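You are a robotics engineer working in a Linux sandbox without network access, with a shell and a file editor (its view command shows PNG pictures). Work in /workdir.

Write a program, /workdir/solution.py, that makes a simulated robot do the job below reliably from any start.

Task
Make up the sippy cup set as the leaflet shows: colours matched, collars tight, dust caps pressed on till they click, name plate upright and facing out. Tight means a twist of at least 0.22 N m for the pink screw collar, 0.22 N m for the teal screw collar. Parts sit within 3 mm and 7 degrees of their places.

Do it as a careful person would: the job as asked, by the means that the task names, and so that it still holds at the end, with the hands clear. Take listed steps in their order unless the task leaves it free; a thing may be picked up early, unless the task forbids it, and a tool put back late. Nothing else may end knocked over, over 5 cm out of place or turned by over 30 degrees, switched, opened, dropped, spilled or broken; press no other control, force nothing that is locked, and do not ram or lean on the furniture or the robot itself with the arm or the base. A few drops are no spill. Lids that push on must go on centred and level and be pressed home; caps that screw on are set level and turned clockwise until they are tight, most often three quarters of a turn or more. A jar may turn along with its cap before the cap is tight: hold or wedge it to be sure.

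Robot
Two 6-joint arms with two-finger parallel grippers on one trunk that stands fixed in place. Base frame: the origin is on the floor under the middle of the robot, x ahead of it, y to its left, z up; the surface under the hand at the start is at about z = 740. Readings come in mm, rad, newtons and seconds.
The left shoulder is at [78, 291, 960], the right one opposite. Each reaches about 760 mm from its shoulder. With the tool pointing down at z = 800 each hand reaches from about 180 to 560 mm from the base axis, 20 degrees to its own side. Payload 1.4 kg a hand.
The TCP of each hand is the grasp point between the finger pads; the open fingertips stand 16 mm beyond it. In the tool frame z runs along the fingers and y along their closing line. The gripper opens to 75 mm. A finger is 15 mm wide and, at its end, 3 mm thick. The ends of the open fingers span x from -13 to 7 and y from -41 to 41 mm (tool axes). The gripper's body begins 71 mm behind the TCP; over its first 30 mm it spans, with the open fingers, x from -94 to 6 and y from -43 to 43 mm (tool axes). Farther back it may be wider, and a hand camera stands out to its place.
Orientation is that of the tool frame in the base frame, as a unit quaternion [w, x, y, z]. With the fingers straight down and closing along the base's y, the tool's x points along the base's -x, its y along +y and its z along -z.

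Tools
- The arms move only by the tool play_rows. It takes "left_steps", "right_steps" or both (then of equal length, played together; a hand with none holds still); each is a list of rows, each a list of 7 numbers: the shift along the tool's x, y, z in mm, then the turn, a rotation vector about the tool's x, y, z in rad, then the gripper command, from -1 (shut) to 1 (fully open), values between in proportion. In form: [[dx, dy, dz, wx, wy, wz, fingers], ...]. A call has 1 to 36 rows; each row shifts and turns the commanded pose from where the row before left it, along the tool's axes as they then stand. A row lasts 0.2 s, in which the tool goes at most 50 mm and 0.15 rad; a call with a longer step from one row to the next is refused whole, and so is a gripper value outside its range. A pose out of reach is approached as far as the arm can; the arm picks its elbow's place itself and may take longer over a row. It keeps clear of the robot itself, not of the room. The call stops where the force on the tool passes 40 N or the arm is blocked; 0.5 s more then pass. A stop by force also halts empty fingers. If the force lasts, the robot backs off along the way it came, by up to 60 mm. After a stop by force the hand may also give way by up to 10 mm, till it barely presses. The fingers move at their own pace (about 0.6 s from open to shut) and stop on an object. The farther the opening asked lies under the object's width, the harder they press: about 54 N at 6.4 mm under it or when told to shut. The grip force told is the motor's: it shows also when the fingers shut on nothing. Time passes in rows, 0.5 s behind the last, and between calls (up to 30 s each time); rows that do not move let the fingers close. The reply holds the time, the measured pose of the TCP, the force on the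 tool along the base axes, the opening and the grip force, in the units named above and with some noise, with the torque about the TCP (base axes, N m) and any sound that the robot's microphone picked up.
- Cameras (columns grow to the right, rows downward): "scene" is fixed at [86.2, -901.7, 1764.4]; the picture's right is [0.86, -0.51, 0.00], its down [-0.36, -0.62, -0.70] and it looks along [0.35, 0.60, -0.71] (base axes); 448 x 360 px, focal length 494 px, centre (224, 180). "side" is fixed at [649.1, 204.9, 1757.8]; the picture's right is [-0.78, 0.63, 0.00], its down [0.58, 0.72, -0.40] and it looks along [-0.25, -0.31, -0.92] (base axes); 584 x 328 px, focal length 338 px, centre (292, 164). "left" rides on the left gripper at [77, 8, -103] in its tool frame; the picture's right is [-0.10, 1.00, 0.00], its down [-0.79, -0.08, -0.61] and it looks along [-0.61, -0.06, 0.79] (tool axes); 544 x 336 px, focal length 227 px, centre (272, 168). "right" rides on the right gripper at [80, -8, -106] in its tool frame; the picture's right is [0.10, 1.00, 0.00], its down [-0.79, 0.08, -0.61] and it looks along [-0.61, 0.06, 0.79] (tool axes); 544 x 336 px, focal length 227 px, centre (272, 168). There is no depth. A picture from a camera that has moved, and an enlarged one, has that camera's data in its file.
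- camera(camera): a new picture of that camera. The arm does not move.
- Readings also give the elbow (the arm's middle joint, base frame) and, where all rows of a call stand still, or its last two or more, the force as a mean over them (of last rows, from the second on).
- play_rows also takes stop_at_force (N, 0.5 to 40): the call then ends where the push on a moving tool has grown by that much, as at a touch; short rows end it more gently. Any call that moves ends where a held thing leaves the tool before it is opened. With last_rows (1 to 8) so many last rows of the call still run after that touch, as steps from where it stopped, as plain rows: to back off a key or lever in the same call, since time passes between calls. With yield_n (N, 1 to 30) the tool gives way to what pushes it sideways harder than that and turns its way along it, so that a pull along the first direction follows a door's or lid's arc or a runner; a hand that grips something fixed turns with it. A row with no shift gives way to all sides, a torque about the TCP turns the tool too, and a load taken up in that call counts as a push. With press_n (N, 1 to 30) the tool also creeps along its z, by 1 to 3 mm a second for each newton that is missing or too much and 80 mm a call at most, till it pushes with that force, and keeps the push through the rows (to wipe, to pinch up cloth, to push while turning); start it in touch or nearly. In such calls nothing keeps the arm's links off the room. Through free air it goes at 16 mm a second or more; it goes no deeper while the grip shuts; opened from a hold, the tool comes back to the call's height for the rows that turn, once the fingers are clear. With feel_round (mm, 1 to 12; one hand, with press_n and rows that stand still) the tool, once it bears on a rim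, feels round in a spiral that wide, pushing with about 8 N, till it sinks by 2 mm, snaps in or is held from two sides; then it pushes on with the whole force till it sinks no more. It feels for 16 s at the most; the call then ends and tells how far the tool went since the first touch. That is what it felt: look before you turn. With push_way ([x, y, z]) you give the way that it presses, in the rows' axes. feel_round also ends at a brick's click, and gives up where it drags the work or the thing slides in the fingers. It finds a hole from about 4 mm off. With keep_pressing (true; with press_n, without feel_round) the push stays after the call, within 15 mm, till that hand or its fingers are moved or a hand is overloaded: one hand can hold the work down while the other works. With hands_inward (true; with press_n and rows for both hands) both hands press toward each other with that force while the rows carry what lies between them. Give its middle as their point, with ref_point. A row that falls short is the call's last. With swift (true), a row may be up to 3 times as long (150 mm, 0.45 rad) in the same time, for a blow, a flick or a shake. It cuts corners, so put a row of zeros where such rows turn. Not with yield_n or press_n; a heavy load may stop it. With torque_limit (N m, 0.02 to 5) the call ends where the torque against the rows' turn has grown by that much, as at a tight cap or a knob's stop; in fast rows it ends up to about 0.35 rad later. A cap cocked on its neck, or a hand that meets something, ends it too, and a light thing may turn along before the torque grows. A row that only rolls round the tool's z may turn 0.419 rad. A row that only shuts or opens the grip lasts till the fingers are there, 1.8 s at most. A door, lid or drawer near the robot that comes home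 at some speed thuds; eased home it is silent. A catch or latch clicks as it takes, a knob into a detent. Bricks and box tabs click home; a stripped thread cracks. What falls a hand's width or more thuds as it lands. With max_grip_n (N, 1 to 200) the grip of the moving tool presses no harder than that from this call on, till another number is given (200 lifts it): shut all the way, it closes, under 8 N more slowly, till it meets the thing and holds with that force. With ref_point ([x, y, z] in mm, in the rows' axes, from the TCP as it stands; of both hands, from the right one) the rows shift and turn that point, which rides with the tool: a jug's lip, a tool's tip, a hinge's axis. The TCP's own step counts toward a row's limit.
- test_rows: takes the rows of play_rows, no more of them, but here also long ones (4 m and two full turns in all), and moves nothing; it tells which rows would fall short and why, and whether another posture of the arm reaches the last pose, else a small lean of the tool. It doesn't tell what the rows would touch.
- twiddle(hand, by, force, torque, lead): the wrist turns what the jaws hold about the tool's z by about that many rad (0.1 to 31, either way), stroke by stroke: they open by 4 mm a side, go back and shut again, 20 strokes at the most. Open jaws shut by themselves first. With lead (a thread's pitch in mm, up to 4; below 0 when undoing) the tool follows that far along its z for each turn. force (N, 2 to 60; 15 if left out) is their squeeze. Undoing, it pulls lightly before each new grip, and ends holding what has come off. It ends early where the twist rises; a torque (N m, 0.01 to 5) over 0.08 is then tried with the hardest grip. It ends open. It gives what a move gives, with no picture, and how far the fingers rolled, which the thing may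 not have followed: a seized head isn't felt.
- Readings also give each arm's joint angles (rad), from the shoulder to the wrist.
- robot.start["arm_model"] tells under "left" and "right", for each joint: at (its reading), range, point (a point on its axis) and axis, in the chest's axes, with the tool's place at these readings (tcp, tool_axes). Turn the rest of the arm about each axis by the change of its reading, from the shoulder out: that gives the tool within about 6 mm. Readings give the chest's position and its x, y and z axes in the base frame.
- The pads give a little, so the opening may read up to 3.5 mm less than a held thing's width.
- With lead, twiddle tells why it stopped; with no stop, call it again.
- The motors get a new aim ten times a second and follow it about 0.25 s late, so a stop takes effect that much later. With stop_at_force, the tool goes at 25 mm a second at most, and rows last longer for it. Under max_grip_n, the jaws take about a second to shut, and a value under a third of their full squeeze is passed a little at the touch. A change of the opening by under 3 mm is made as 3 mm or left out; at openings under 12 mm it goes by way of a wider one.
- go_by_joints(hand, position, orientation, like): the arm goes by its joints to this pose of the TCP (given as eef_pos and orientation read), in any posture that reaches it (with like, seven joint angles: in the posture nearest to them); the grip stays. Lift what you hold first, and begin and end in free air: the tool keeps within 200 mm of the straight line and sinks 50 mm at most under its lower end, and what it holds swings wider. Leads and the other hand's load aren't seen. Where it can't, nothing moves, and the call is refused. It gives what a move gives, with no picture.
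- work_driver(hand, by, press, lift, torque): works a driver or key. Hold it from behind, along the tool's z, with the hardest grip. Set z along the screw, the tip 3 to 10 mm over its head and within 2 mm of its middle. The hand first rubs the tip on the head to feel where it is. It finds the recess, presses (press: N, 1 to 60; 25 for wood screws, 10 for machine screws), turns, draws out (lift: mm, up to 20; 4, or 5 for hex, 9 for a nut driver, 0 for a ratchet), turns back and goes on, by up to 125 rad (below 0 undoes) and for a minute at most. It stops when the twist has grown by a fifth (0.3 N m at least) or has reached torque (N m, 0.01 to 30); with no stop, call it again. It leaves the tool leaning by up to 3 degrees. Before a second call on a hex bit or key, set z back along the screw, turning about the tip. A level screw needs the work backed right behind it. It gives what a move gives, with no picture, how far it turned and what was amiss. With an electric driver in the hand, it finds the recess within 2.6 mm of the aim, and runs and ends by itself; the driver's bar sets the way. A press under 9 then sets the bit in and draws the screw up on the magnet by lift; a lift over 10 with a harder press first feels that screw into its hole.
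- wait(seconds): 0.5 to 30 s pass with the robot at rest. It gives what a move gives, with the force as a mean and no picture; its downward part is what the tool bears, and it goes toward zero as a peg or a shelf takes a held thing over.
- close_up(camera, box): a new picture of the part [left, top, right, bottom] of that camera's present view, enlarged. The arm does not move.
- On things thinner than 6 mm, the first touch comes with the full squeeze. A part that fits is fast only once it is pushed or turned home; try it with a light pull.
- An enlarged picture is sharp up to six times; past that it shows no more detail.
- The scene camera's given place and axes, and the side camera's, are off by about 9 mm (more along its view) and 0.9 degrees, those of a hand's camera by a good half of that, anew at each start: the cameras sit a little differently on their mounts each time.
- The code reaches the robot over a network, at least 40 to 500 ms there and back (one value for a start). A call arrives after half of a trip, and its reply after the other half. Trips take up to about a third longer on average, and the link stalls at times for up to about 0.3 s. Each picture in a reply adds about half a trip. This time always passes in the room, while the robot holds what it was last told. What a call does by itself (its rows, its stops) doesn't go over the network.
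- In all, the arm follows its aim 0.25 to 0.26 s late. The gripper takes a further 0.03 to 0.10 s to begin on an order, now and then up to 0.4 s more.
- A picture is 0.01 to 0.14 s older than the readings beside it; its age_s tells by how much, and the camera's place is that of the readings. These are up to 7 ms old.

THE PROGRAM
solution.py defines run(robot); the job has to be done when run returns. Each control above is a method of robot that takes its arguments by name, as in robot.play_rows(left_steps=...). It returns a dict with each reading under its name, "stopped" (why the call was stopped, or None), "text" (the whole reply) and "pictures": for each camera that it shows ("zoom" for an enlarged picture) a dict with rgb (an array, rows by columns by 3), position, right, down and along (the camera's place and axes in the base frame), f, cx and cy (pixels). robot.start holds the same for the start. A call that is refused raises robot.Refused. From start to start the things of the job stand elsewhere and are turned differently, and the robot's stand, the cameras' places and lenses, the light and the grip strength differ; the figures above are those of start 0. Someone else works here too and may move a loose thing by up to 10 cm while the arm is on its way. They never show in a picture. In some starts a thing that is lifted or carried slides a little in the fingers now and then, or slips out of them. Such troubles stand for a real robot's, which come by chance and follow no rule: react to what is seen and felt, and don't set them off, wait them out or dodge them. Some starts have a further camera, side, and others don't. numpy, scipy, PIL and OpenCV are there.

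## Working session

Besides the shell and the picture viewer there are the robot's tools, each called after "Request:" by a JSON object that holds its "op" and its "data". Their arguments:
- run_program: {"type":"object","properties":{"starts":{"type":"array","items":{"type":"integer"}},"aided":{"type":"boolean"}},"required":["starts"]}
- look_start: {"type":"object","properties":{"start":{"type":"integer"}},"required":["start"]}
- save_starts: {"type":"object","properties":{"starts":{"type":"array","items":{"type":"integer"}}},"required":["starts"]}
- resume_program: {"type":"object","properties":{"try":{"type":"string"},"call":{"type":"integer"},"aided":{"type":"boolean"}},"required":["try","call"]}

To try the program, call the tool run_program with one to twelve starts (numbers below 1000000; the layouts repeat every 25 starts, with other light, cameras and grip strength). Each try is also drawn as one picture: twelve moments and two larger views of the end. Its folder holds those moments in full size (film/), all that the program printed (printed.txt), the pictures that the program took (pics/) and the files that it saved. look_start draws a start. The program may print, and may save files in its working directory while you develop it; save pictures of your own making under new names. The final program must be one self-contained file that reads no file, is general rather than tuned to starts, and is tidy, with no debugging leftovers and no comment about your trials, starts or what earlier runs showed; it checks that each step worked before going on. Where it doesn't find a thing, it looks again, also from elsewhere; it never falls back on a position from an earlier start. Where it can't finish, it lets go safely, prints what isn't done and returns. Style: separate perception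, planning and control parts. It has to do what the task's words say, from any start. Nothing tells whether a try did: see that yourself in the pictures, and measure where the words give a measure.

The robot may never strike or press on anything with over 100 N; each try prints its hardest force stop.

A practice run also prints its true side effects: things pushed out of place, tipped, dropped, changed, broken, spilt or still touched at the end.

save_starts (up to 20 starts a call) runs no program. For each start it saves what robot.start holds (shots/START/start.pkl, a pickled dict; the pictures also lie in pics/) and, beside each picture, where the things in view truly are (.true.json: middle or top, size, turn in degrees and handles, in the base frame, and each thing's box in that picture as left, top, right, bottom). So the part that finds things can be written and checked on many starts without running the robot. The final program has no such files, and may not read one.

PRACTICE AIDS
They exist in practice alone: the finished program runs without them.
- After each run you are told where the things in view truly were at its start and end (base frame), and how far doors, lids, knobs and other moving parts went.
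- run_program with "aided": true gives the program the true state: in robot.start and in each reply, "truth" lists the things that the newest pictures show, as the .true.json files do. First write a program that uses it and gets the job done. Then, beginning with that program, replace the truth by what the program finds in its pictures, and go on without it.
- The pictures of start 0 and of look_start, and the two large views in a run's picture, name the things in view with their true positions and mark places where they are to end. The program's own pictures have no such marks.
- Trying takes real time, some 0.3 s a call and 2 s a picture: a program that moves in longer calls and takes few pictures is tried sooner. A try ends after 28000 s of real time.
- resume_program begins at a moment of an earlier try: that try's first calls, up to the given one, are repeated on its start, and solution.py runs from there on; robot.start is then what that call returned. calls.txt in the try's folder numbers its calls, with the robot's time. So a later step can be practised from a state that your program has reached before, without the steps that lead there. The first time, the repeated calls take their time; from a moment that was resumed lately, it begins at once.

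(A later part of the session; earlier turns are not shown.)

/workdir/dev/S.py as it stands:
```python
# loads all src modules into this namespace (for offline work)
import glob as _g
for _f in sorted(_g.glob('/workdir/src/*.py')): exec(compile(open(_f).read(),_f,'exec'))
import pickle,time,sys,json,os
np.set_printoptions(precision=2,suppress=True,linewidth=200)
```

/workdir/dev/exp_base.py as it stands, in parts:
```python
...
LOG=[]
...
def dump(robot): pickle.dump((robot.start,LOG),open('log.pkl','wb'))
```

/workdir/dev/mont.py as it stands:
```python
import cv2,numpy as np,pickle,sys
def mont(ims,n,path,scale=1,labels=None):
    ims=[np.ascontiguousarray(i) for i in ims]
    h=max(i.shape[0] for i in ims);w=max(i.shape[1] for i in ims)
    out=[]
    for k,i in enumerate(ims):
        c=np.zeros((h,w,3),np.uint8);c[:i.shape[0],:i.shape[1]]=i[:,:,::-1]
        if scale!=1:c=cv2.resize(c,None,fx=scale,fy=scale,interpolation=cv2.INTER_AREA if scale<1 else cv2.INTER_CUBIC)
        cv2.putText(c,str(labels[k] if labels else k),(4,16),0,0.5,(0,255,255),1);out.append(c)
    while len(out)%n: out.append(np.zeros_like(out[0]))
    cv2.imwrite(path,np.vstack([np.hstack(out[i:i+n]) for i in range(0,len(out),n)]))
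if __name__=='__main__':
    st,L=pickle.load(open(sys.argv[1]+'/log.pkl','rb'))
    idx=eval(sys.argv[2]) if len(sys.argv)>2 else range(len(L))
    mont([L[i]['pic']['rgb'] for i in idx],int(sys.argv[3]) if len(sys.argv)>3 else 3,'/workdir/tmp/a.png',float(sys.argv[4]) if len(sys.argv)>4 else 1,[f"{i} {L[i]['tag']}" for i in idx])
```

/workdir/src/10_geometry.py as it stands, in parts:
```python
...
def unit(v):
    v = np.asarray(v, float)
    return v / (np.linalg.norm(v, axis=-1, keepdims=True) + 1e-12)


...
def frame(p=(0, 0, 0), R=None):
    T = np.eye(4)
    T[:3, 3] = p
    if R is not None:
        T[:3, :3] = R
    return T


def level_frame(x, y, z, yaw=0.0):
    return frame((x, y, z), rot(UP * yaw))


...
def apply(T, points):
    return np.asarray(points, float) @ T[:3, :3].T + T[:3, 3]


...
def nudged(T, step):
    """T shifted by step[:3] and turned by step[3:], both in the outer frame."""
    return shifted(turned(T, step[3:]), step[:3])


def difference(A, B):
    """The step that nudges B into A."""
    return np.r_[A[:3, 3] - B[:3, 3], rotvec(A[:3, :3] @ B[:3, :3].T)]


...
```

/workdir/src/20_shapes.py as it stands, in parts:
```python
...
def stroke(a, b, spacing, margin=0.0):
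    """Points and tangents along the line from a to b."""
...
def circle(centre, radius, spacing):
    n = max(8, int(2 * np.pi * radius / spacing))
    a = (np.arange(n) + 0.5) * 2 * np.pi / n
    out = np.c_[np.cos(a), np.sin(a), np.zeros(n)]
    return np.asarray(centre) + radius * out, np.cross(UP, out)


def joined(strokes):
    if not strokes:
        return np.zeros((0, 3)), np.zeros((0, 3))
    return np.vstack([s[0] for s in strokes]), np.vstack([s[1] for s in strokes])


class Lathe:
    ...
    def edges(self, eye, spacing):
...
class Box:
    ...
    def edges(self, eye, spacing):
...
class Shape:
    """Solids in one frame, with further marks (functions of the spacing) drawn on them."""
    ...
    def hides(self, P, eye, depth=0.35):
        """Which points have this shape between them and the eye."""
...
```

Request:
{"op": "run_program", "data": {"starts": [0,7,10,13], "aided": true}}

```text
start 0: the program ran to its end; ended at 216 s after 156 calls; force stops 0; side effects: none; picture: runs/009_start0/film.png
truly, at the start (base frame, mm): bamboo gift stand middle [486.0, -315.0, 762.0], turned -90.0 degrees; pink sippy cup middle [460.0, -123.0, 804.0], turned -122.0 degrees; pink handle ring middle [311.0, 226.0, 770.0], turned 11.0 degrees; drinking spout middle [428.0, 285.0, 758.0], turned 126.0 degrees; teal sippy cup middle [493.0, -25.0, 804.0], turned -90.0 degrees; teal handle ring middle [373.0, 39.0, 779.0], turned -90.0 degrees; drinking spout middle [562.0, 231.0, 762.0], turned -21.0 degrees; name plate middle [365.0, -385.0, 772.0], turned -90.0 degrees; pink screw collar middle [373.0, -80.0, 759.0], turned 90.0 degrees; pink dust cap middle [558.0, 89.0, 763.0], turned 143.0 degrees; teal screw collar middle [351.0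, -151.0, 759.0], turned 4.0 degrees; teal dust cap middle [377.0, -276.0, 766.0], turned 78.0 degrees; wooden block middle [373.0, 187.0, 776.0], turned -90.0 degrees; wooden block middle [373.0, 39.0, 776.0], turned -90.0 degrees; black kit board middle [435.0, -115.0, 751.0], turned -90.0 degrees
truly, at the end (base frame, mm): bamboo gift stand middle [486.0, -315.0, 762.0], turned -90.0 degrees; pink sippy cup middle [460.0, -123.0, 804.0], turned -122.0 degrees; pink handle ring middle [311.0, 226.0, 770.0], turned 11.0 degrees; drinking spout middle [428.0, 285.0, 758.0], turned 126.0 degrees; teal sippy cup middle [493.0, -25.0, 804.0], turned -90.0 degrees; teal handle ring middle [373.0, 39.0, 779.0], turned -90.0 degrees; drinking spout middle [562.0, 231.0, 762.0], turned -21.0 degrees; name plate middle [365.0, -385.0, 772.0], turned -90.0 degrees; pink screw collar middle [373.0, -80.0, 759.0], turned 90.0 degrees; pink dust cap middle [558.0, 89.0, 763.0], turned 143.0 degrees; teal screw collar middle [351.0, -151.0, 759.0], turned 4.0 degrees; teal dust cap middle [377.0, -276.0, 766.0], turned 78.0 degrees; wooden block middle [373.0, 187.0, 776.0], turned -90.0 degrees; wooden block middle [373.0, 39.0, 776.0], turned -90.0 degrees; black kit board middle [435.0, -115.0, 751.0], turned -90.0 degrees; towel basket middle [635.0, 490.0, 775.0], turned -90.0 degrees
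 160.9 go [357.75 189.83 901.61] err [ 0.35  1.07 -1.31] [0.38 0.18 0.34] F [4.2, -1.4, 0.6] [0.07, 0.03, 0.03] None
left t 164.4 go [382.74 159.78 926.35] err [ 0.66 -0.08 -0.75] [-0.17 -0.06 -0.38] F [-5.1, 1.5, -1.1] [-0.01, -0.05, 0.0] None
left t 167.7 go [414.98 192.29 940.15] err [ 0.82  1.01 -1.45] [0.28 0.06 0.38] F [-0.9, 0.1, -2.6] [0.01, -0.04, 0.03] None
left t 169.9 go [408.53  98.91 916.52] err [ 1.07 -1.21 -1.02] [-0.33 -0.14 -0.17] F [0.6, -0.4, 1.2] [-0.04, 0.0, -0.05] None
left t 172.6 go [376.75 101.28 974.42] err [ 0.35  2.12 -0.52] [0.46 0.11 0.39] F [4.1, -0.8, 0.0] [0.04, 0.02, 0.03] None
left t 177.2 go [347.32 -48.78 961.62] err [ 2.38  0.18 -0.72] [-0.01 -0.18  0.01] F [-6.1, 5.4, -2.0] [-0.04, -0.03, -0.02] None
left t 180.1 go [332.53  51.23 906.62] err [-0.03  1.07 -1.02] [0.29 0.32 0.42] F [3.1, -3.3, 1.2] [0.0, 0.05, 0.03] None
left t 183.3 go [357.11 134.97 966.91] err [1.69 1.43 0.19] [ 0.25 -0.35  0.58] F [-3.3, 1.5, -2.1] [0.01, -0.05, 0.01] None
left t 185.2 go [388.97 125.73 965.13] err [-0.17  0.77  1.37] [-0.09  0.02 -0.19] F [-4.0, 3.2, -1.5] [-0.08, -0.04, -0.01] None
left t 188.1 go [415.9   58.96 909.36] err [-1.6   1.24  0.44] [-0.14 -0.1  -0.2 ] F [-1.4, 1.6, 0.4] [0.01, 0.03, -0.04] None
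left t 190.7 go [426.35 202.3  974.63] err [-0.55  1.8  -3.03] [ 0.11 -0.13  0.56] F [2.6, -1.4, 0.3] [0.0, -0.02, 0.01] None
left t 193.0 go [348.74  34.27 976.57] err [-0.44  0.33  0.63] [0.47 0.15 0.06] F [3.1, -1.8, 0.1] [0.06, 0.01, 0.0] None
left t 195.2 go [389.18 173.63 934.46] err [-2.48 -1.43 -0.66] [-0.33 -0.29  0.31] F [-0.6, -0.3, -0.1] [-0.01, -0.01, 0.03] None
left t 198.7 go [307.07 -48.5  903.59] err [ 1.13  1.9  -1.19] [-0.25  0.05 -0.11] F [-2.0, 6.3, -1.8] [-0.04, 0.02, -0.04] None
left t 200.7 go [377.45  -6.23 906.  ] err [2.45 1.63 1.1 ] [-0.27 -0.42  0.53] F [-5.5, 5.0, -0.7] [-0.03, -0.09, 0.02] None
left t 203.4 go [321.95 113.89 949.97] err [-0.85  1.21 -2.97] [0.38 0.16 0.25] F [3.3, -3.0, 1.5] [0.02, 0.01, 0.01] None
left t 205.4 go [428.48 196.49 932.08] err [-0.78  0.11  0.52] [ 0.2  -0.38  0.29] F [-5.9, 2.2, -1.8] [0.02, -0.07, 0.01] None
left t 208.3 go [331.24 251.31 973.06] err [ 1.36  0.29 -1.46] [0.04 0.01 0.58] F [2.5, -0.1, 1.2] [0.05, 0.02, 0.03] None
left t 213.2 go [477.6  100.88 906.19] err [0.5  2.22 1.11] [-0.06 -0.44 -0.06] F [-7.7, 1.8, -1.3] [0.02, -0.05, -0.07] None
left t 216.2 go [300. 300. 950.] err [ 0.4 -1.4  0. ] [0.46 0.   0.46] F [4.7, 0.3, 2.3] [0.0, -0.01, 0.03] None

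start 7: the program ran to its end; ended at 236 s after 156 calls; force stops 0; side effects: none; picture: runs/009_start7/film.png
truly, at the start (base frame, mm): bamboo gift stand middle [486.0, -315.0, 762.0], turned -90.0 degrees; pink sippy cup middle [464.0, -109.0, 804.0], turned 42.0 degrees; pink handle ring middle [405.0, 290.0, 766.0], turned 174.0 degrees; drinking spout middle [565.0, 206.0, 759.0], turned -2.0 degrees; teal sippy cup middle [493.0, -25.0, 804.0], turned -90.0 degrees; teal handle ring middle [373.0, 39.0, 779.0], turned -90.0 degrees; drinking spout middle [569.0, 270.0, 758.0], turned -86.0 degrees; name plate middle [365.0, -385.0, 772.0], turned -90.0 degrees; pink screw collar middle [373.0, -80.0, 759.0], turned 90.0 degrees; pink dust cap middle [451.0, 87.0, 766.0], turned -163.0 degrees; teal screw collar middle [373.0, -170.0, 759.0], turned 90.0 degrees; teal dust cap middle [303.0, -352.0, 762.0], turned -31.0 degrees; wooden block middle [373.0, 187.0, 776.0], turned -90.0 degrees; wooden block middle [373.0, 39.0, 776.0], turned -90.0 degrees; black kit board middle [435.0, -115.0, 751.0], turned -90.0 degrees; sippy cup leaflet middle [721.0, -82.0, 873.0], turned -84.0 degrees
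truly, at the end (base frame, mm): bamboo gift stand middle [486.0, -315.0, 762.0], turned -90.0 degrees; pink sippy cup middle [459.0, -139.0, 804.0], turned 43.0 degrees; pink handle ring middle [405.0, 290.0, 766.0], turned 174.0 degrees; drinking spout middle [565.0, 206.0, 759.0], turned -2.0 degrees; teal sippy cup middle [493.0, -25.0, 804.0], turned -90.0 degrees; teal handle ring middle [373.0, 39.0, 779.0], turned -90.0 degrees; drinking spout middle [569.0, 270.0, 758.0], turned -86.0 degrees; name plate middle [365.0, -385.0, 772.0], turned -90.0 degrees; pink screw collar middle [373.0, -80.0, 759.0], turned 90.0 degrees; pink dust cap middle [451.0, 87.0, 766.0], turned -163.0 degrees; teal screw collar middle [373.0, -170.0, 759.0], turned 90.0 degrees; teal dust cap middle [303.0, -352.0, 762.0], turned -31.0 degrees; wooden block middle [373.0, 187.0, 776.0], turned -90.0 degrees; wooden block middle [373.0, 39.0, 776.0], turned -90.0 degrees; black kit board middle [435.0, -115.0, 751.0], turned -90.0 degrees; towel basket middle [635.0, 490.0, 775.0], turned -90.0 degrees
[357.75 189.83 901.61] err [-0.45  1.67 -2.01] [0.37 0.36 0.48] F [4.4, -0.7, 0.3] [0.0, 0.04, 0.05] None
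left t 179.2 go [382.74 159.78 926.35] err [ 1.36 -1.38 -0.65] [-0.06 -0.06 -0.15] F [-6.0, 0.7, -0.6] [-0.02, -0.06, -0.06] None
left t 182.8 go [414.98 192.29 940.15] err [ 1.42 -0.49 -1.35] [0.45 0.07 0.28] F [4.6, -1.7, 0.4] [0.04, -0.04, -0.01] None
left t 185.2 go [408.53  98.91 916.52] err [-0.13 -0.21 -2.42] [-0.24  0.08 -0.31] F [-6.3, 4.3, -1.9] [0.01, -0.03, -0.01] None
left t 188.1 go [376.75 101.28 974.42] err [ 0.65 -0.28 -0.62] [0.27 0.23 0.27] F [3.9, -2.6, 1.0] [0.04, 0.0, 0.05] None
left t 193.0 go [347.32 -48.78 961.62] err [ 1.28  0.58 -0.72] [-0.04 -0.44 -0.23] F [0.5, 0.9, 1.8] [0.01, -0.04, -0.05] None
left t 196.1 go [332.53  51.23 906.62] err [ 0.27 -0.23 -2.82] [-0.06  0.5   0.45] F [3.2, -3.6, -0.2] [0.0, 0.05, 0.02] None
left t 199.5 go [357.11 134.97 966.91] err [ 0.79  1.43 -0.91] [ 0.34 -0.25  0.63] F [-1.4, -1.1, -1.3] [0.04, -0.06, 0.03] None
left t 201.6 go [388.97 125.73 965.13] err [-0.07  0.27 -0.13] [-0.15 -0.22 -0.01] F [-3.9, 3.0, -1.7] [-0.07, -0.03, -0.02] None
left t 204.7 go [415.9   58.96 909.36] err [-0.   -0.36 -2.26] [ 0.17  0.17 -0.17] F [3.0, -1.5, 0.2] [0.0, -0.01, -0.03] None
left t 207.6 go [426.35 202.3  974.63] err [ 0.05 -2.8   0.27] [0.5  0.   0.73] F [-0.6, -0.3, -1.4] [0.05, -0.04, 0.04] None
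left t 210.1 go [348.74  34.27 976.57] err [ 0.86  0.33 -2.97] [0.67 0.05 0.16] F [3.6, -1.9, 1.1] [0.04, 0.01, -0.04] None
left t 212.5 go [389.18 173.63 934.46] err [-3.58 -0.73 -1.46] [-0.07 -0.06  0.65] F [-4.3, 2.5, -0.2] [-0.06, -0.01, 0.01] None
left t 216.2 go [307.07 -48.5  903.59] err [ 1.33  1.8  -0.69] [ 0.09  0.2  -0.13] F [0.6, -0.6, 0.5] [0.03, 0.04, -0.01] None
left t 218.5 go [377.45  -6.23 906.  ] err [ 2.95  1.03 -0.2 ] [ 0.22 -0.54  0.67] F [-5.3, 5.1, -1.9] [-0.03, -0.07, 0.03] None
left t 221.4 go [321.95 113.89 949.97] err [-0.05  1.71 -0.67] [0.46 0.28 0.62] F [2.3, -2.4, -0.2] [0.03, 0.0, 0.04] None
left t 223.8 go [428.48 196.49 932.08] err [1.82 0.21 1.52] [ 0.37 -0.17  0.5 ] F [-7.2, 1.4, -1.4] [0.03, -0.07, 0.03] None
left t 226.9 go [331.24 251.31 973.06] err [-2.24  0.09 -0.06] [0.28 0.44 0.84] F [3.0, -0.5, 0.5] [0.05, 0.03, 0.06] None
left t 232.0 go [477.6  100.88 906.19] err [ 1.7  -0.28 -1.29] [ 0.24 -0.27  0.1 ] F [-7.1, 2.3, -1.9] [-0.02, -0.08, -0.01] None
left t 235.4 go [300. 300. 950.] err [ 0.   0.3 -1.4] [0.34 0.23 0.57] F [4.1, 0.0, 0.4] [0.01, 0.02, 0.03] None

start 10: the program ran to its end; ended at 257 s after 156 calls; force stops 0; side effects: none; picture: runs/009_start10/film.png
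truly, at the start (base frame, mm): bamboo gift stand middle [486.0, -315.0, 762.0], turned -90.0 degrees; pink sippy cup middle [459.0, -105.0, 804.0], turned -99.0 degrees; pink handle ring middle [384.0, 293.0, 766.0], turned 148.0 degrees; drinking spout middle [575.0, 103.0, 758.0], turned 52.0 degrees; teal sippy cup middle [493.0, -25.0, 804.0], turned -90.0 degrees; teal handle ring middle [373.0, 39.0, 779.0], turned -90.0 degrees; drinking spout middle [561.0, 281.0, 758.0], turned -161.0 degrees; name plate middle [365.0, -385.0, 772.0], turned -90.0 degrees; pink screw collar middle [369.0, -105.0, 759.0], turned 2.0 degrees; pink dust cap middle [493.0, 60.0, 766.0], turned 90.0 degrees; teal screw collar middle [352.0, -190.0, 759.0], turned -74.0 degrees; teal dust cap middle [304.0, -346.0, 762.0], turned -39.0 degrees; wooden block middle [373.0, 187.0, 776.0], turned -90.0 degrees; wooden block middle [373.0, 39.0, 776.0], turned -90.0 degrees; black kit board middle [435.0, -115.0, 751.0], turned -90.0 degrees; sippy cup leaflet middle [738.0, -195.0, 873.0], turned -108.0 degrees
truly, at the end (base frame, mm): bamboo gift stand middle [486.0, -315.0, 762.0], turned -90.0 degrees; pink sippy cup middle [459.0, -105.0, 804.0], turned -99.0 degrees; pink handle ring middle [384.0, 293.0, 766.0], turned 148.0 degrees; drinking spout middle [575.0, 103.0, 758.0], turned 52.0 degrees; teal sippy cup middle [493.0, -25.0, 804.0], turned -90.0 degrees; teal handle ring middle [373.0, 39.0, 779.0], turned -90.0 degrees; drinking spout middle [561.0, 281.0, 758.0], turned -161.0 degrees; name plate middle [365.0, -385.0, 772.0], turned -90.0 degrees; pink screw collar middle [369.0, -105.0, 759.0], turned 2.0 degrees; pink dust cap middle [493.0, 60.0, 766.0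], turned 90.0 degrees; teal screw collar middle [352.0, -190.0, 759.0], turned -74.0 degrees; teal dust cap middle [304.0, -346.0, 762.0], turned -39.0 degrees; wooden block middle [373.0, 187.0, 776.0], turned -90.0 degrees; wooden block middle [373.0, 39.0, 776.0], turned -90.0 degrees; black kit board middle [435.0, -115.0, 751.0], turned -90.0 degrees; towel basket middle [635.0, 490.0, 775.0], turned -90.0 degrees
 189.83 901.61] err [ 0.15  1.07 -0.41] [0.45 0.42 0.3 ] F [4.0, -1.2, 0.1] [0.07, 0.03, 0.05] None
left t 195.6 go [382.74 159.78 926.35] err [ 0.56 -1.28  0.05] [-0.52 -0.27 -0.14] F [-5.7, 1.0, -0.9] [-0.04, -0.01, -0.01] None
left t 199.3 go [414.98 192.29 940.15] err [ 0.12  0.11 -1.45] [0.29 0.04 0.29] F [3.7, -1.5, 1.3] [0.06, -0.01, 0.06] None
left t 202.1 go [408.53  98.91 916.52] err [-0.23 -1.31 -0.02] [-0.26 -0.28 -0.43] F [-5.7, 4.6, -1.1] [-0.05, 0.0, -0.02] None
left t 205.3 go [376.75 101.28 974.42] err [ 0.75  0.82 -1.42] [0.39 0.02 0.41] F [-3.0, 1.5, -1.5] [0.06, -0.01, 0.04] None
left t 210.5 go [347.32 -48.78 961.62] err [ 1.48  0.18 -0.42] [ 0.03 -0.3  -0.09] F [-4.9, 4.0, -1.8] [0.01, -0.01, -0.03] None
left t 213.8 go [332.53  51.23 906.62] err [-0.53 -0.33 -0.92] [-0.11  0.48  0.19] F [2.8, -3.5, 0.9] [-0.01, 0.05, 0.04] None
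left t 217.5 go [357.11 134.97 966.91] err [ 1.19  0.83 -1.11] [ 0.35 -0.33  0.32] F [-4.6, 0.5, -1.0] [0.03, 0.02, 0.01] None
left t 219.9 go [388.97 125.73 965.13] err [ 0.83 -0.63  0.17] [-0.07 -0.14 -0.1 ] F [-6.9, 4.4, -3.3] [-0.05, -0.02, 0.01] None
left t 223.3 go [415.9   58.96 909.36] err [-0.9   0.84 -0.26] [-0.12  0.37 -0.31] F [-5.7, 3.6, -0.6] [-0.05, 0.03, -0.03] None
left t 226.6 go [426.35 202.3  974.63] err [ 0.45  1.3  -1.43] [ 0.33 -0.02  0.65] F [3.4, -1.7, -0.2] [0.05, -0.07, 0.01] None
left t 229.4 go [348.74  34.27 976.57] err [ 1.06  0.63 -2.07] [ 0.56  0.22 -0.06] F [4.5, -2.5, 1.1] [0.04, -0.01, -0.01] None
left t 232.2 go [389.18 173.63 934.46] err [-0.58 -1.13  0.64] [-0.29 -0.45  0.31] F [-0.6, -0.3, 1.4] [-0.06, 0.02, -0.01] None
left t 236.2 go [307.07 -48.5  903.59] err [ 0.03 -0.1   0.61] [-0.35  0.14 -0.25] F [-1.2, 2.8, 0.1] [-0.02, 0.03, 0.0] None
left t 238.7 go [377.45  -6.23 906.  ] err [1.55 0.33 0.4 ] [-0.07 -0.73  0.42] F [-0.8, -0.3, 1.3] [0.03, -0.06, 0.01] None
left t 241.9 go [321.95 113.89 949.97] err [ 0.45  0.71 -1.27] [0.35 0.05 0.36] F [1.6, -3.0, 0.3] [0.09, -0.02, 0.03] None
left t 244.7 go [428.48 196.49 932.08] err [0.22 1.41 0.32] [ 0.32 -0.39  0.52] F [-5.3, 0.8, -1.2] [0.06, -0.03, 0.0] None
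left t 248.1 go [331.24 251.31 973.06] err [ 1.16  0.49 -0.36] [ 0.46 -0.18  0.68] F [3.5, 0.5, 1.4] [0.04, -0.04, 0.07] None
left t 253.4 go [477.6  100.88 906.19] err [1.7  1.72 0.11] [ 0.15 -0.58 -0.16] F [1.6, -0.1, 0.4] [0.03, -0.04, -0.03] None
left t 257.0 go [300. 300. 950.] err [ 1.5 -0.5 -0.4] [ 0.34 -0.23  0.57] F [3.6, 0.6, 0.9] [-0.01, -0.05, 0.0] None

start 13: the program ran to its end; ended at 222 s after 156 calls; force stops 0; side effects: none; picture: runs/009_start13/film.png
truly, at the start (base frame, mm): bamboo gift stand middle [486.0, -315.0, 762.0], turned -90.0 degrees; pink sippy cup middle [476.0, -116.0, 804.0], turned 82.0 degrees; pink handle ring middle [358.0, 252.0, 770.0], turned 163.0 degrees; drinking spout middle [591.0, 213.0, 758.0], turned -155.0 degrees; teal sippy cup middle [466.0, -24.0, 804.0], turned -107.0 degrees; teal handle ring middle [373.0, 39.0, 779.0], turned -90.0 degrees; drinking spout middle [502.0, 265.0, 764.0], turned -84.0 degrees; name plate middle [365.0, -385.0, 772.0], turned -90.0 degrees; pink screw collar middle [373.0, -80.0, 759.0], turned 90.0 degrees; pink dust cap middle [471.0, 85.0, 766.0], turned 171.0 degrees; teal screw collar middle [383.0, -175.0, 759.0], turned 91.0 degrees; teal dust cap middle [385.0, -278.0, 766.0], turned -48.0 degrees; wooden block middle [373.0, 39.0, 776.0], turned -90.0 degrees; wooden block middle [373.0, 187.0, 776.0], turned -90.0 degrees; black kit board middle [435.0, -115.0, 751.0], turned -90.0 degrees
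truly, at the end (base frame, mm): bamboo gift stand middle [486.0, -315.0, 762.0], turned -90.0 degrees; pink sippy cup middle [476.0, -116.0, 804.0], turned 82.0 degrees; pink handle ring middle [358.0, 252.0, 770.0], turned 163.0 degrees; drinking spout middle [591.0, 213.0, 758.0], turned -155.0 degrees; teal sippy cup middle [466.0, -24.0, 804.0], turned -107.0 degrees; teal handle ring middle [373.0, 39.0, 779.0], turned -90.0 degrees; drinking spout middle [502.0, 265.0, 764.0], turned -84.0 degrees; name plate middle [365.0, -385.0, 772.0], turned -90.0 degrees; pink screw collar middle [373.0, -80.0, 759.0], turned 90.0 degrees; pink dust cap middle [471.0, 85.0, 766.0], turned 171.0 degrees; teal screw collar middle [383.0, -175.0, 759.0], turned 91.0 degrees; teal dust cap middle [385.0, -278.0, 766.0], turned -48.0 degrees; wooden block middle [373.0, 187.0, 776.0], turned -90.0 degrees; wooden block middle [373.0, 39.0, 776.0], turned -90.0 degrees; black kit board middle [435.0, -115.0, 751.0], turned -90.0 degrees; towel basket middle [635.0, 490.0, 775.0], turned -90.0 degrees
 [357.75 189.83 901.61] err [ 0.25  1.07 -1.11] [0.37 0.52 0.45] F [4.2, -1.0, 0.4] [0.05, 0.07, 0.09] None
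left t 168.8 go [382.74 159.78 926.35] err [ 0.46 -0.58  0.65] [-0.18 -0.41 -0.36] F [-4.5, 1.0, -1.9] [0.02, -0.02, -0.03] None
left t 172.1 go [414.98 192.29 940.15] err [ 0.12  0.61 -1.55] [0.28 0.06 0.38] F [1.9, -0.9, 0.8] [0.02, -0.02, 0.01] None
left t 174.3 go [408.53  98.91 916.52] err [-2.03 -0.81  0.18] [-0.36 -0.24 -0.32] F [-3.6, 3.9, 0.0] [-0.02, -0.03, -0.02] None
left t 177.0 go [376.75 101.28 974.42] err [ 1.35 -0.48 -1.62] [0.02 0.12 0.22] F [3.4, -1.1, 1.4] [0.01, -0.04, 0.07] None
left t 181.8 go [347.32 -48.78 961.62] err [ 1.68  0.38 -0.12] [-0.01 -0.19 -0.1 ] F [-5.5, 5.3, -2.1] [-0.04, -0.06, -0.04] None
left t 184.7 go [332.53  51.23 906.62] err [-0.03  0.27 -0.52] [-0.1   0.36  0.55] F [3.4, -3.2, 0.7] [0.01, 0.1, 0.01] None
left t 188.0 go [357.11 134.97 966.91] err [ 1.19 -0.07 -0.71] [-0.11 -0.08  0.41] F [-5.3, 0.4, -2.3] [0.05, -0.02, 0.12] None
left t 189.9 go [388.97 125.73 965.13] err [0.33 0.77 0.47] [-0.48 -0.11 -0.34] F [-3.9, 2.8, -1.5] [0.0, -0.02, -0.04] None
left t 192.8 go [415.9   58.96 909.36] err [0.5  0.04 1.24] [-0.24 -0.07 -0.32] F [-2.4, 2.9, 0.3] [0.0, 0.02, -0.05] None
left t 195.6 go [426.35 202.3  974.63] err [ 1.35 -0.3  -0.93] [0.17 0.11 0.38] F [-1.4, 1.0, -2.2] [-0.05, 0.01, 0.0] None
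left t 198.0 go [348.74  34.27 976.57] err [ 0.26  1.03 -1.67] [ 0.36  0.33 -0.16] F [4.3, -2.3, 0.8] [0.01, -0.01, -0.03] None
left t 200.4 go [389.18 173.63 934.46] err [-0.38 -1.33 -1.06] [-0.07 -0.31  0.32] F [-4.0, 2.2, -0.7] [-0.03, 0.01, 0.03] None
left t 203.8 go [307.07 -48.5  903.59] err [ 1.43 -0.9   0.61] [-0.33  0.03 -0.25] F [-2.4, 4.5, -0.3] [-0.03, 0.01, -0.05] None
left t 205.9 go [377.45  -6.23 906.  ] err [0.85 1.13 0.2 ] [ 0.02 -0.7   0.65] F [-5.6, 3.7, -0.6] [0.0, -0.01, 0.03] None
left t 208.7 go [321.95 113.89 949.97] err [-1.75  1.31 -0.97] [0.37 0.29 0.49] F [2.6, -3.4, 1.1] [0.04, 0.01, 0.04] None
left t 210.7 go [428.48 196.49 932.08] err [-0.18  0.91  0.62] [ 0.54 -0.45  0.4 ] F [-2.3, 0.1, -1.2] [0.07, -0.06, 0.07] None
left t 213.6 go [331.24 251.31 973.06] err [-0.44 -0.81 -1.26] [ 0.14 -0.24  0.58] F [3.3, -0.2, 1.9] [0.03, 0.05, 0.06] None
left t 218.5 go [477.6  100.88 906.19] err [1.3  1.12 0.41] [ 0.29 -0.37 -0.  ] F [-8.1, 2.8, -1.2] [-0.01, -0.01, -0.05] None
left t 221.8 go [300. 300. 950.] err [ 1.1 -0.3 -0.1] [ 0.23 -0.46  0.34] F [3.5, -0.7, 1.8] [0.01, -0.03, 0.05] None
```

```bash
cd /workdir
cat > src/30_models.py <<'E'
# ======================================================================
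# The things of the job, each in its own frame with z up from its foot.
# ======================================================================

BOARD_SIZE = (740.0, 220.0, 9.0)
GRID = 20.0
STAND_SIZE = (250.0, 105.0, 26.0)
WELLS = {"pink": (-68.0, 7.0), "teal": (68.0, 7.0)}
WELL_RADIUS = 29.5
SLOT_Y, SLOT_HALF = -40.0, (45.5, 1.9)


def block(size, foot=0.0):
    return Box((-size[0] / 2, -size[1] / 2, foot), (size[0] / 2, size[1] / 2, foot + size[2]))


def stand_marks(spacing):
    top = STAND_SIZE[2]
    x, y = SLOT_HALF
    wells = [circle((wx, wy, top), WELL_RADIUS, spacing) for wx, wy in WELLS.values()]
    sides = [stroke((-x, SLOT_Y + s * y, top), (x, SLOT_Y + s * y, top), spacing) for s in (-1, 1)]
    ends = [stroke((s * x, SLOT_Y - y, top), (s * x, SLOT_Y + y, top), spacing) for s in (-1, 1)]
    return joined(wells + sides + ends)


def grid_marks():
    """The middle of every side of the board's squares."""
    x, y = (int(s / 2 / GRID) * GRID for s in BOARD_SIZE[:2])
    return joined([stroke((-x, v, 0), (x, v, 0), GRID) for v in np.arange(-y, y + 1, GRID)]
                  + [stroke((v, -y, 0), (v, y, 0), GRID) for v in np.arange(-x, x + 1, GRID)])


BOARD = Shape(block(BOARD_SIZE, -BOARD_SIZE[2]))
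STAND = Shape(block(STAND_SIZE), marks=[stand_marks])
E
cat > src/40_vision.py <<'E'
# ======================================================================
# Perception: pictures, and fitting a shape's edges to them.
# ======================================================================

class View:
    """A picture with the pose of its camera (columns: right, down, along)."""

    def __init__(self, picture, pose=None):
        self.rgb = np.asarray(picture["rgb"])[..., :3].astype(np.float32)
        self.f = float(picture["f"])
        self.centre = np.array([picture["cx"], picture["cy"]]) - 0.5
        self.size = np.array(self.rgb.shape[1::-1])
        if pose is None:
            axes = np.c_[picture["right"], picture["down"], picture["along"]]
            pose = frame(picture["position"], Rotation.from_matrix(axes).as_matrix())
        self.pose = pose
        self.blocked = np.zeros(self.rgb.shape[:2], bool)
        self.smooth = cv2.GaussianBlur(self.rgb, (0, 0), 0.7)

    @property
    def eye(self):
        return self.pose[:3, 3]

    def project(self, P):
        C = (np.asarray(P, float) - self.eye) @ self.pose[:3, :3]
        depth = np.maximum(C[..., 2:], 1.0)
        return self.centre + self.f * C[..., :2] / depth, depth[..., 0]

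    def ray(self, uv):
        xy = (np.asarray(uv, float) - self.centre) / self.f
        return np.concatenate([xy, np.ones_like(xy[..., :1])], -1) @ self.pose[:3, :3].T

    def on_level(self, uv, z):
        ray = self.ray(uv)
        return self.eye + ray * ((z - self.eye[2]) / np.minimum(ray[..., 2:], -1e-3))

    def shows(self, uv, margin=2):
        inside = np.all((uv >= margin) & (uv <= self.size - 1 - margin), axis=-1)
        px = np.clip(np.round(uv), 0, self.size - 1).astype(int)
        return inside & ~self.blocked[px[..., 1], px[..., 0]]

    def sample(self, image, uv):
        flat = uv.reshape(len(uv), -1, 2).astype(np.float32)
        values = cv2.remap(image, flat[..., 0], flat[..., 1], cv2.INTER_LINEAR, borderMode=cv2.BORDER_REPLICATE)
        return values.reshape(uv.shape[:-1] + image.shape[2:])

    def across(self, P, T):
        """Pixels of edge points, their normals there, and the pixels moved along these per mm of each point."""
        uv, depth = self.project(P)
        tangent = unit(self.project(P + 0.2 * T)[0] - uv)
        normal = np.c_[-tangent[:, 1], tangent[:, 0]]
        inward = -np.einsum("ij,ij->i", normal, uv - self.centre)
        slope = np.c_[self.f * normal, inward] / depth[:, None] @ self.pose[:3, :3].T
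        return uv, normal, slope

    def profiles(self, uv, normal, reach, width):
        """Colours along each normal from -reach to reach, averaged along the edge."""
        tangent = np.c_[normal[:, 1], -normal[:, 0]]
        out = np.arange(-reach, reach + 1)[None, :, None, None] * normal[:, None, None]
        side = np.arange(-width, width + 1)[None, None, :, None] * tangent[:, None, None]
        return self.sample(self.smooth, uv[:, None, None] + out + side).mean(2)


class Sighting:
    """Edge points of a shape in one view, each with the likeliest places of a picture edge beside it."""

    PEAKS = 4

    def __init__(self, view, P, T, reach, lines=False):
        self.view = view
        uv, normal, _ = view.across(P, T)
        seen = view.shows(uv)
        self.seen, self.uv, self.normal = seen, uv[seen], normal[seen]
        self.count = len(self.uv)
        if not self.count:
            self.offsets = self.strengths = np.zeros((0, self.PEAKS))
            return
        if lines:
            grey = view.profiles(self.uv, self.normal, reach + 3, 3).mean(-1)
            response = grey[:, 2:-2] - (grey[:, :-4] + grey[:, 4:]) / 2
            response *= 3 * (np.abs(grey[:, :-4] - grey[:, 4:]) < 8)
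        else:
            colours = view.profiles(self.uv, self.normal, reach + 2, 1)
            step = colours[:, 2:] - colours[:, :-2]
            grey = step.mean(-1, keepdims=True)
            response = np.sqrt(grey[..., 0] ** 2 + 4 * np.mean((step - grey) ** 2, axis=-1))
        left, middle, right = response[:, :-2], response[:, 1:-1], response[:, 2:]
        peak = np.where((middle > left) & (middle >= right), middle, 0)
        offset = np.arange(-reach, reach + 1) + (right - left) / (2 * np.maximum(2 * middle - left - right, 1e-6))
        offset = np.clip(offset, -reach - 1, reach + 1)
        peak *= view.shows(self.uv[:, None] + offset[..., None] * self.normal[:, None], 1)
        best = np.argsort(-peak, axis=1)[:, :self.PEAKS]
        self.offsets = np.take_along_axis(offset, best, 1)
        peak = np.maximum(np.take_along_axis(peak, best, 1), 0)
        self.strengths = peak ** 2 / (peak ** 2 + 8.0 ** 2) * np.sqrt(peak / (peak[:, :1] + 1e-6))

    def match(self, P, T, tolerance):
        """For the points as they now lie: miss in pixels, its weight, and its slope."""
        uv, _, slope = self.view.across(P, T)
        miss = self.offsets - np.einsum("ij,ij->i", uv - self.uv, self.normal)[:, None]
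        merit = self.strengths / (1 + (miss / tolerance) ** 2) ** 2
        rows, best = np.arange(self.count), merit.argmax(1)
        return miss[rows, best], merit[rows, best], slope
E
cat > dev/cal1.py <<'E'
exec(open('/workdir/dev/S.py').read())
def draw(view,P,col=(255,0,0),scale=2,im=None):
    if im is None: im=cv2.resize(np.clip(view.rgb,0,255).astype('u1'),None,fx=scale,fy=scale,interpolation=cv2.INTER_CUBIC)
    for u in (view.project(P)[0]+.5)*scale-.5:
        if abs(u).max()<5000: cv2.circle(im,(int(u[0]*16),int(u[1]*16)),12,col,-1,cv2.LINE_AA,4)
    return im
GP,GT=grid_marks()
def points(view,board,stand):
    out=[]
    for sh,T,sp in ((BOARD,board,12),(STAND,stand,5)):
        P,Tn=sh.edges(apply(inv(T),view.eye),sp); P=apply(T,P);Tn=Tn@T[:3,:3].T
        if sh is BOARD:
            k=~STAND.hides(apply(inv(stand),P),apply(inv(stand),view.eye)); P,Tn=P[k],Tn[k]
        out.append((P,Tn))
    return joined(out)
def solve(view,sets,tol,its=6,prior=None):
    for it in range(its):
        A=np.diag([1e-3]*3+[10]*3)*1.;b=np.zeros(6);sc=[]
        for s,P,T in sets:
            m,w,g=s.match(P,T,tol); J=-np.c_[g,np.cross(P-view.eye,g)]
            A+=J.T@(J*w[:,None]);b+=J.T@(w*m);sc.append(w.sum())
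        view.pose=nudged(view.pose,np.linalg.solve(A,b))
    return sc,A
def sight(view,P,T,reach,lines=False):
    s=Sighting(view,P,T,reach,lines); return s,P[s.seen],T[s.seen]
def track(view,board,stand,start_reach=20):
    for reach,tol in ((20,8),(12,4),(6,2)):
        if reach>start_reach: continue
        sc,A=solve(view,[sight(view,*points(view,board,stand),reach)],tol)
    for reach,tol in ((4,1.2),(3,.7)):
        sets=[sight(view,*points(view,board,stand),reach),sight(view,apply(board,GP),GT@board[:3,:3].T,reach,True)]
        sc,A=solve(view,sets,tol)
    return sc,[s[0].count for s in sets],A
def fingermask():
    m=np.zeros((336,544),'u1')
    for poly in ([(65,295),(100,250),(150,215),(195,170),(210,132),(228,132),(222,200),(212,275),(295,275),(295,312),(335,312),(335,200),(336,145),(358,143),(385,190),(430,225),(490,280),(430,336),(90,336)],):
        cv2.fillPoly(m,[np.array(poly)],1)
    return m>0
if __name__=='__main__':
  from mont import mont
  res={}
  for run in sys.argv[1:]:
    st,L=pickle.load(open(run+'/log.pkl','rb'))
    board=level_frame(435,-115,749,-90*DEG);stand=level_frame(486,-315,749,-90*DEG)
    ims=[]
    for side in ('right','left'):
      Ls=[l for l in L if l['side']==side and l['tag']=='cal']
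      dark=np.median([l['pic']['rgb'].mean(-1) for l in Ls],0)
      mx=np.percentile([l['pic']['rgb'].mean(-1) for l in Ls],85,axis=0)
      mask=ndimage.binary_opening(mx<95,iterations=2); lab,n=ndimage.label(mask); mask=np.isin(lab,np.unique(lab[-3,100:420]))&mask
      mask=ndimage.binary_dilation(mask,iterations=4)
      corr=np.eye(4);good=[]
      for rep in range(2):
       out=[]
       for i,l in enumerate(Ls):
        best=None
        v=View(l['pic']);read=v.pose.copy();v.blocked=mask
        for d in ([(0,0)]+[(a,b) for a in(-3,3) for b in (-3,3)] if rep==0 and i<8 else [(0,0)]):
            v.pose=read@corr@frame(R=rot([d[0]*DEG,d[1]*DEG,0]))
            sc,n,A=track(v,board,stand)
            if best is None or sum(sc)>sum(best[0]): best=(sc,n,A,v.pose.copy())
        sc,n,A,v.pose=best
        out.append(dict(read=read,true=v.pose,sc=sc,n=n,A=A,state=l['state'],side=side))
        if rep==0 and i==7:
            e=np.median([difference(inv(o['read'])@o['true'],np.eye(4)) for o in out],0); corr=nudged(np.eye(4),e)
        if rep==1:
            if i<6: im=draw(v,points(v,board,stand)[0],scale=1);ims.append(draw(v,apply(board,GP),(0,255,0),1,im))
       e=np.median([difference(inv(o['read'])@o['true'],np.eye(4)) for o in out],0); corr=nudged(np.eye(4),e)
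      res[run,side]=(st,out)
      E=np.array([difference(inv(o['read'])@o['true'],np.eye(4))*[1,1,1,57.3,57.3,57.3] for o in out])
      print(run,side,'cam-frame err med',np.median(E,0),'mad',1.5*np.median(abs(E-np.median(E,0)),0),'edge frac',np.median([o['sc'][0]/o['n'][0] for o in out]),'grid',np.median([o['sc'][1]/o['n'][1] for o in out]))
    mont(ims,3,'/workdir/tmp/a.png')
  pickle.dump(res,open('/workdir/tmp/cal.pkl','wb'))
E
cd dev; time python3 cal1.py /workdir/runs/009_start{0,7,10,13}
```

```text
/workdir/runs/009_start0 right cam-frame err med [-4.32 -1.26  8.21  0.58 -2.3   0.2 ] mad [3.18 2.76 2.25 1.06 0.8  0.69] edge frac 0.718364080288759 grid 0.16483399194013798
/workdir/runs/009_start0 left cam-frame err med [  1.05   2.   -18.76   2.33  -0.01   0.41] mad [4.21 2.36 2.43 0.58 1.47 1.73] edge frac 0.4734088075076348 grid 0.08521533865647478
/workdir/runs/009_start7 right cam-frame err med [-8.36  7.44  1.48  2.59  2.19 -2.9 ] mad [5.68 3.88 2.24 0.8  1.87 1.82] edge frac 0.7402231373030282 grid 0.23148482462865932
/workdir/runs/009_start7 left cam-frame err med [ 9.31 -4.99 -4.48  2.96 -1.85 -1.39] mad [ 6.09 15.69  6.42  1.19  1.22  2.28] edge frac 0.4344082212743306 grid 0.1281579460465479
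/workdir/runs/009_start10 right cam-frame err med [-1.12  4.72  8.11  1.62  0.03  0.76] mad [2.87 3.67 0.98 0.53 0.73 1.04] edge frac 0.7213673398472418 grid 0.19051342782432842
/workdir/runs/009_start10 left cam-frame err med [-5.66 -4.52  8.36  0.86  1.84 -4.01] mad [2.57 3.34 1.93 0.43 0.6  0.88] edge frac 0.5010246235153804 grid 0.08420150151145639
/workdir/runs/009_start13 right cam-frame err med [-0.11  0.01 -4.93 -1.45 -0.1   1.62] mad [1.74 2.54 1.34 0.74 0.62 0.9 ] edge frac 0.7203666932806219 grid 0.1482626763178234
/workdir/runs/009_start13 left cam-frame err med [-8.42 -1.06  5.22  0.15  0.67  0.08] mad [2.68 3.06 1.57 0.94 0.43 0.31] edge frac 0.580142614556173 grid 0.14893175318342977
real	0m40.504s
user	0m37.641s
sys	0m1.125s
```

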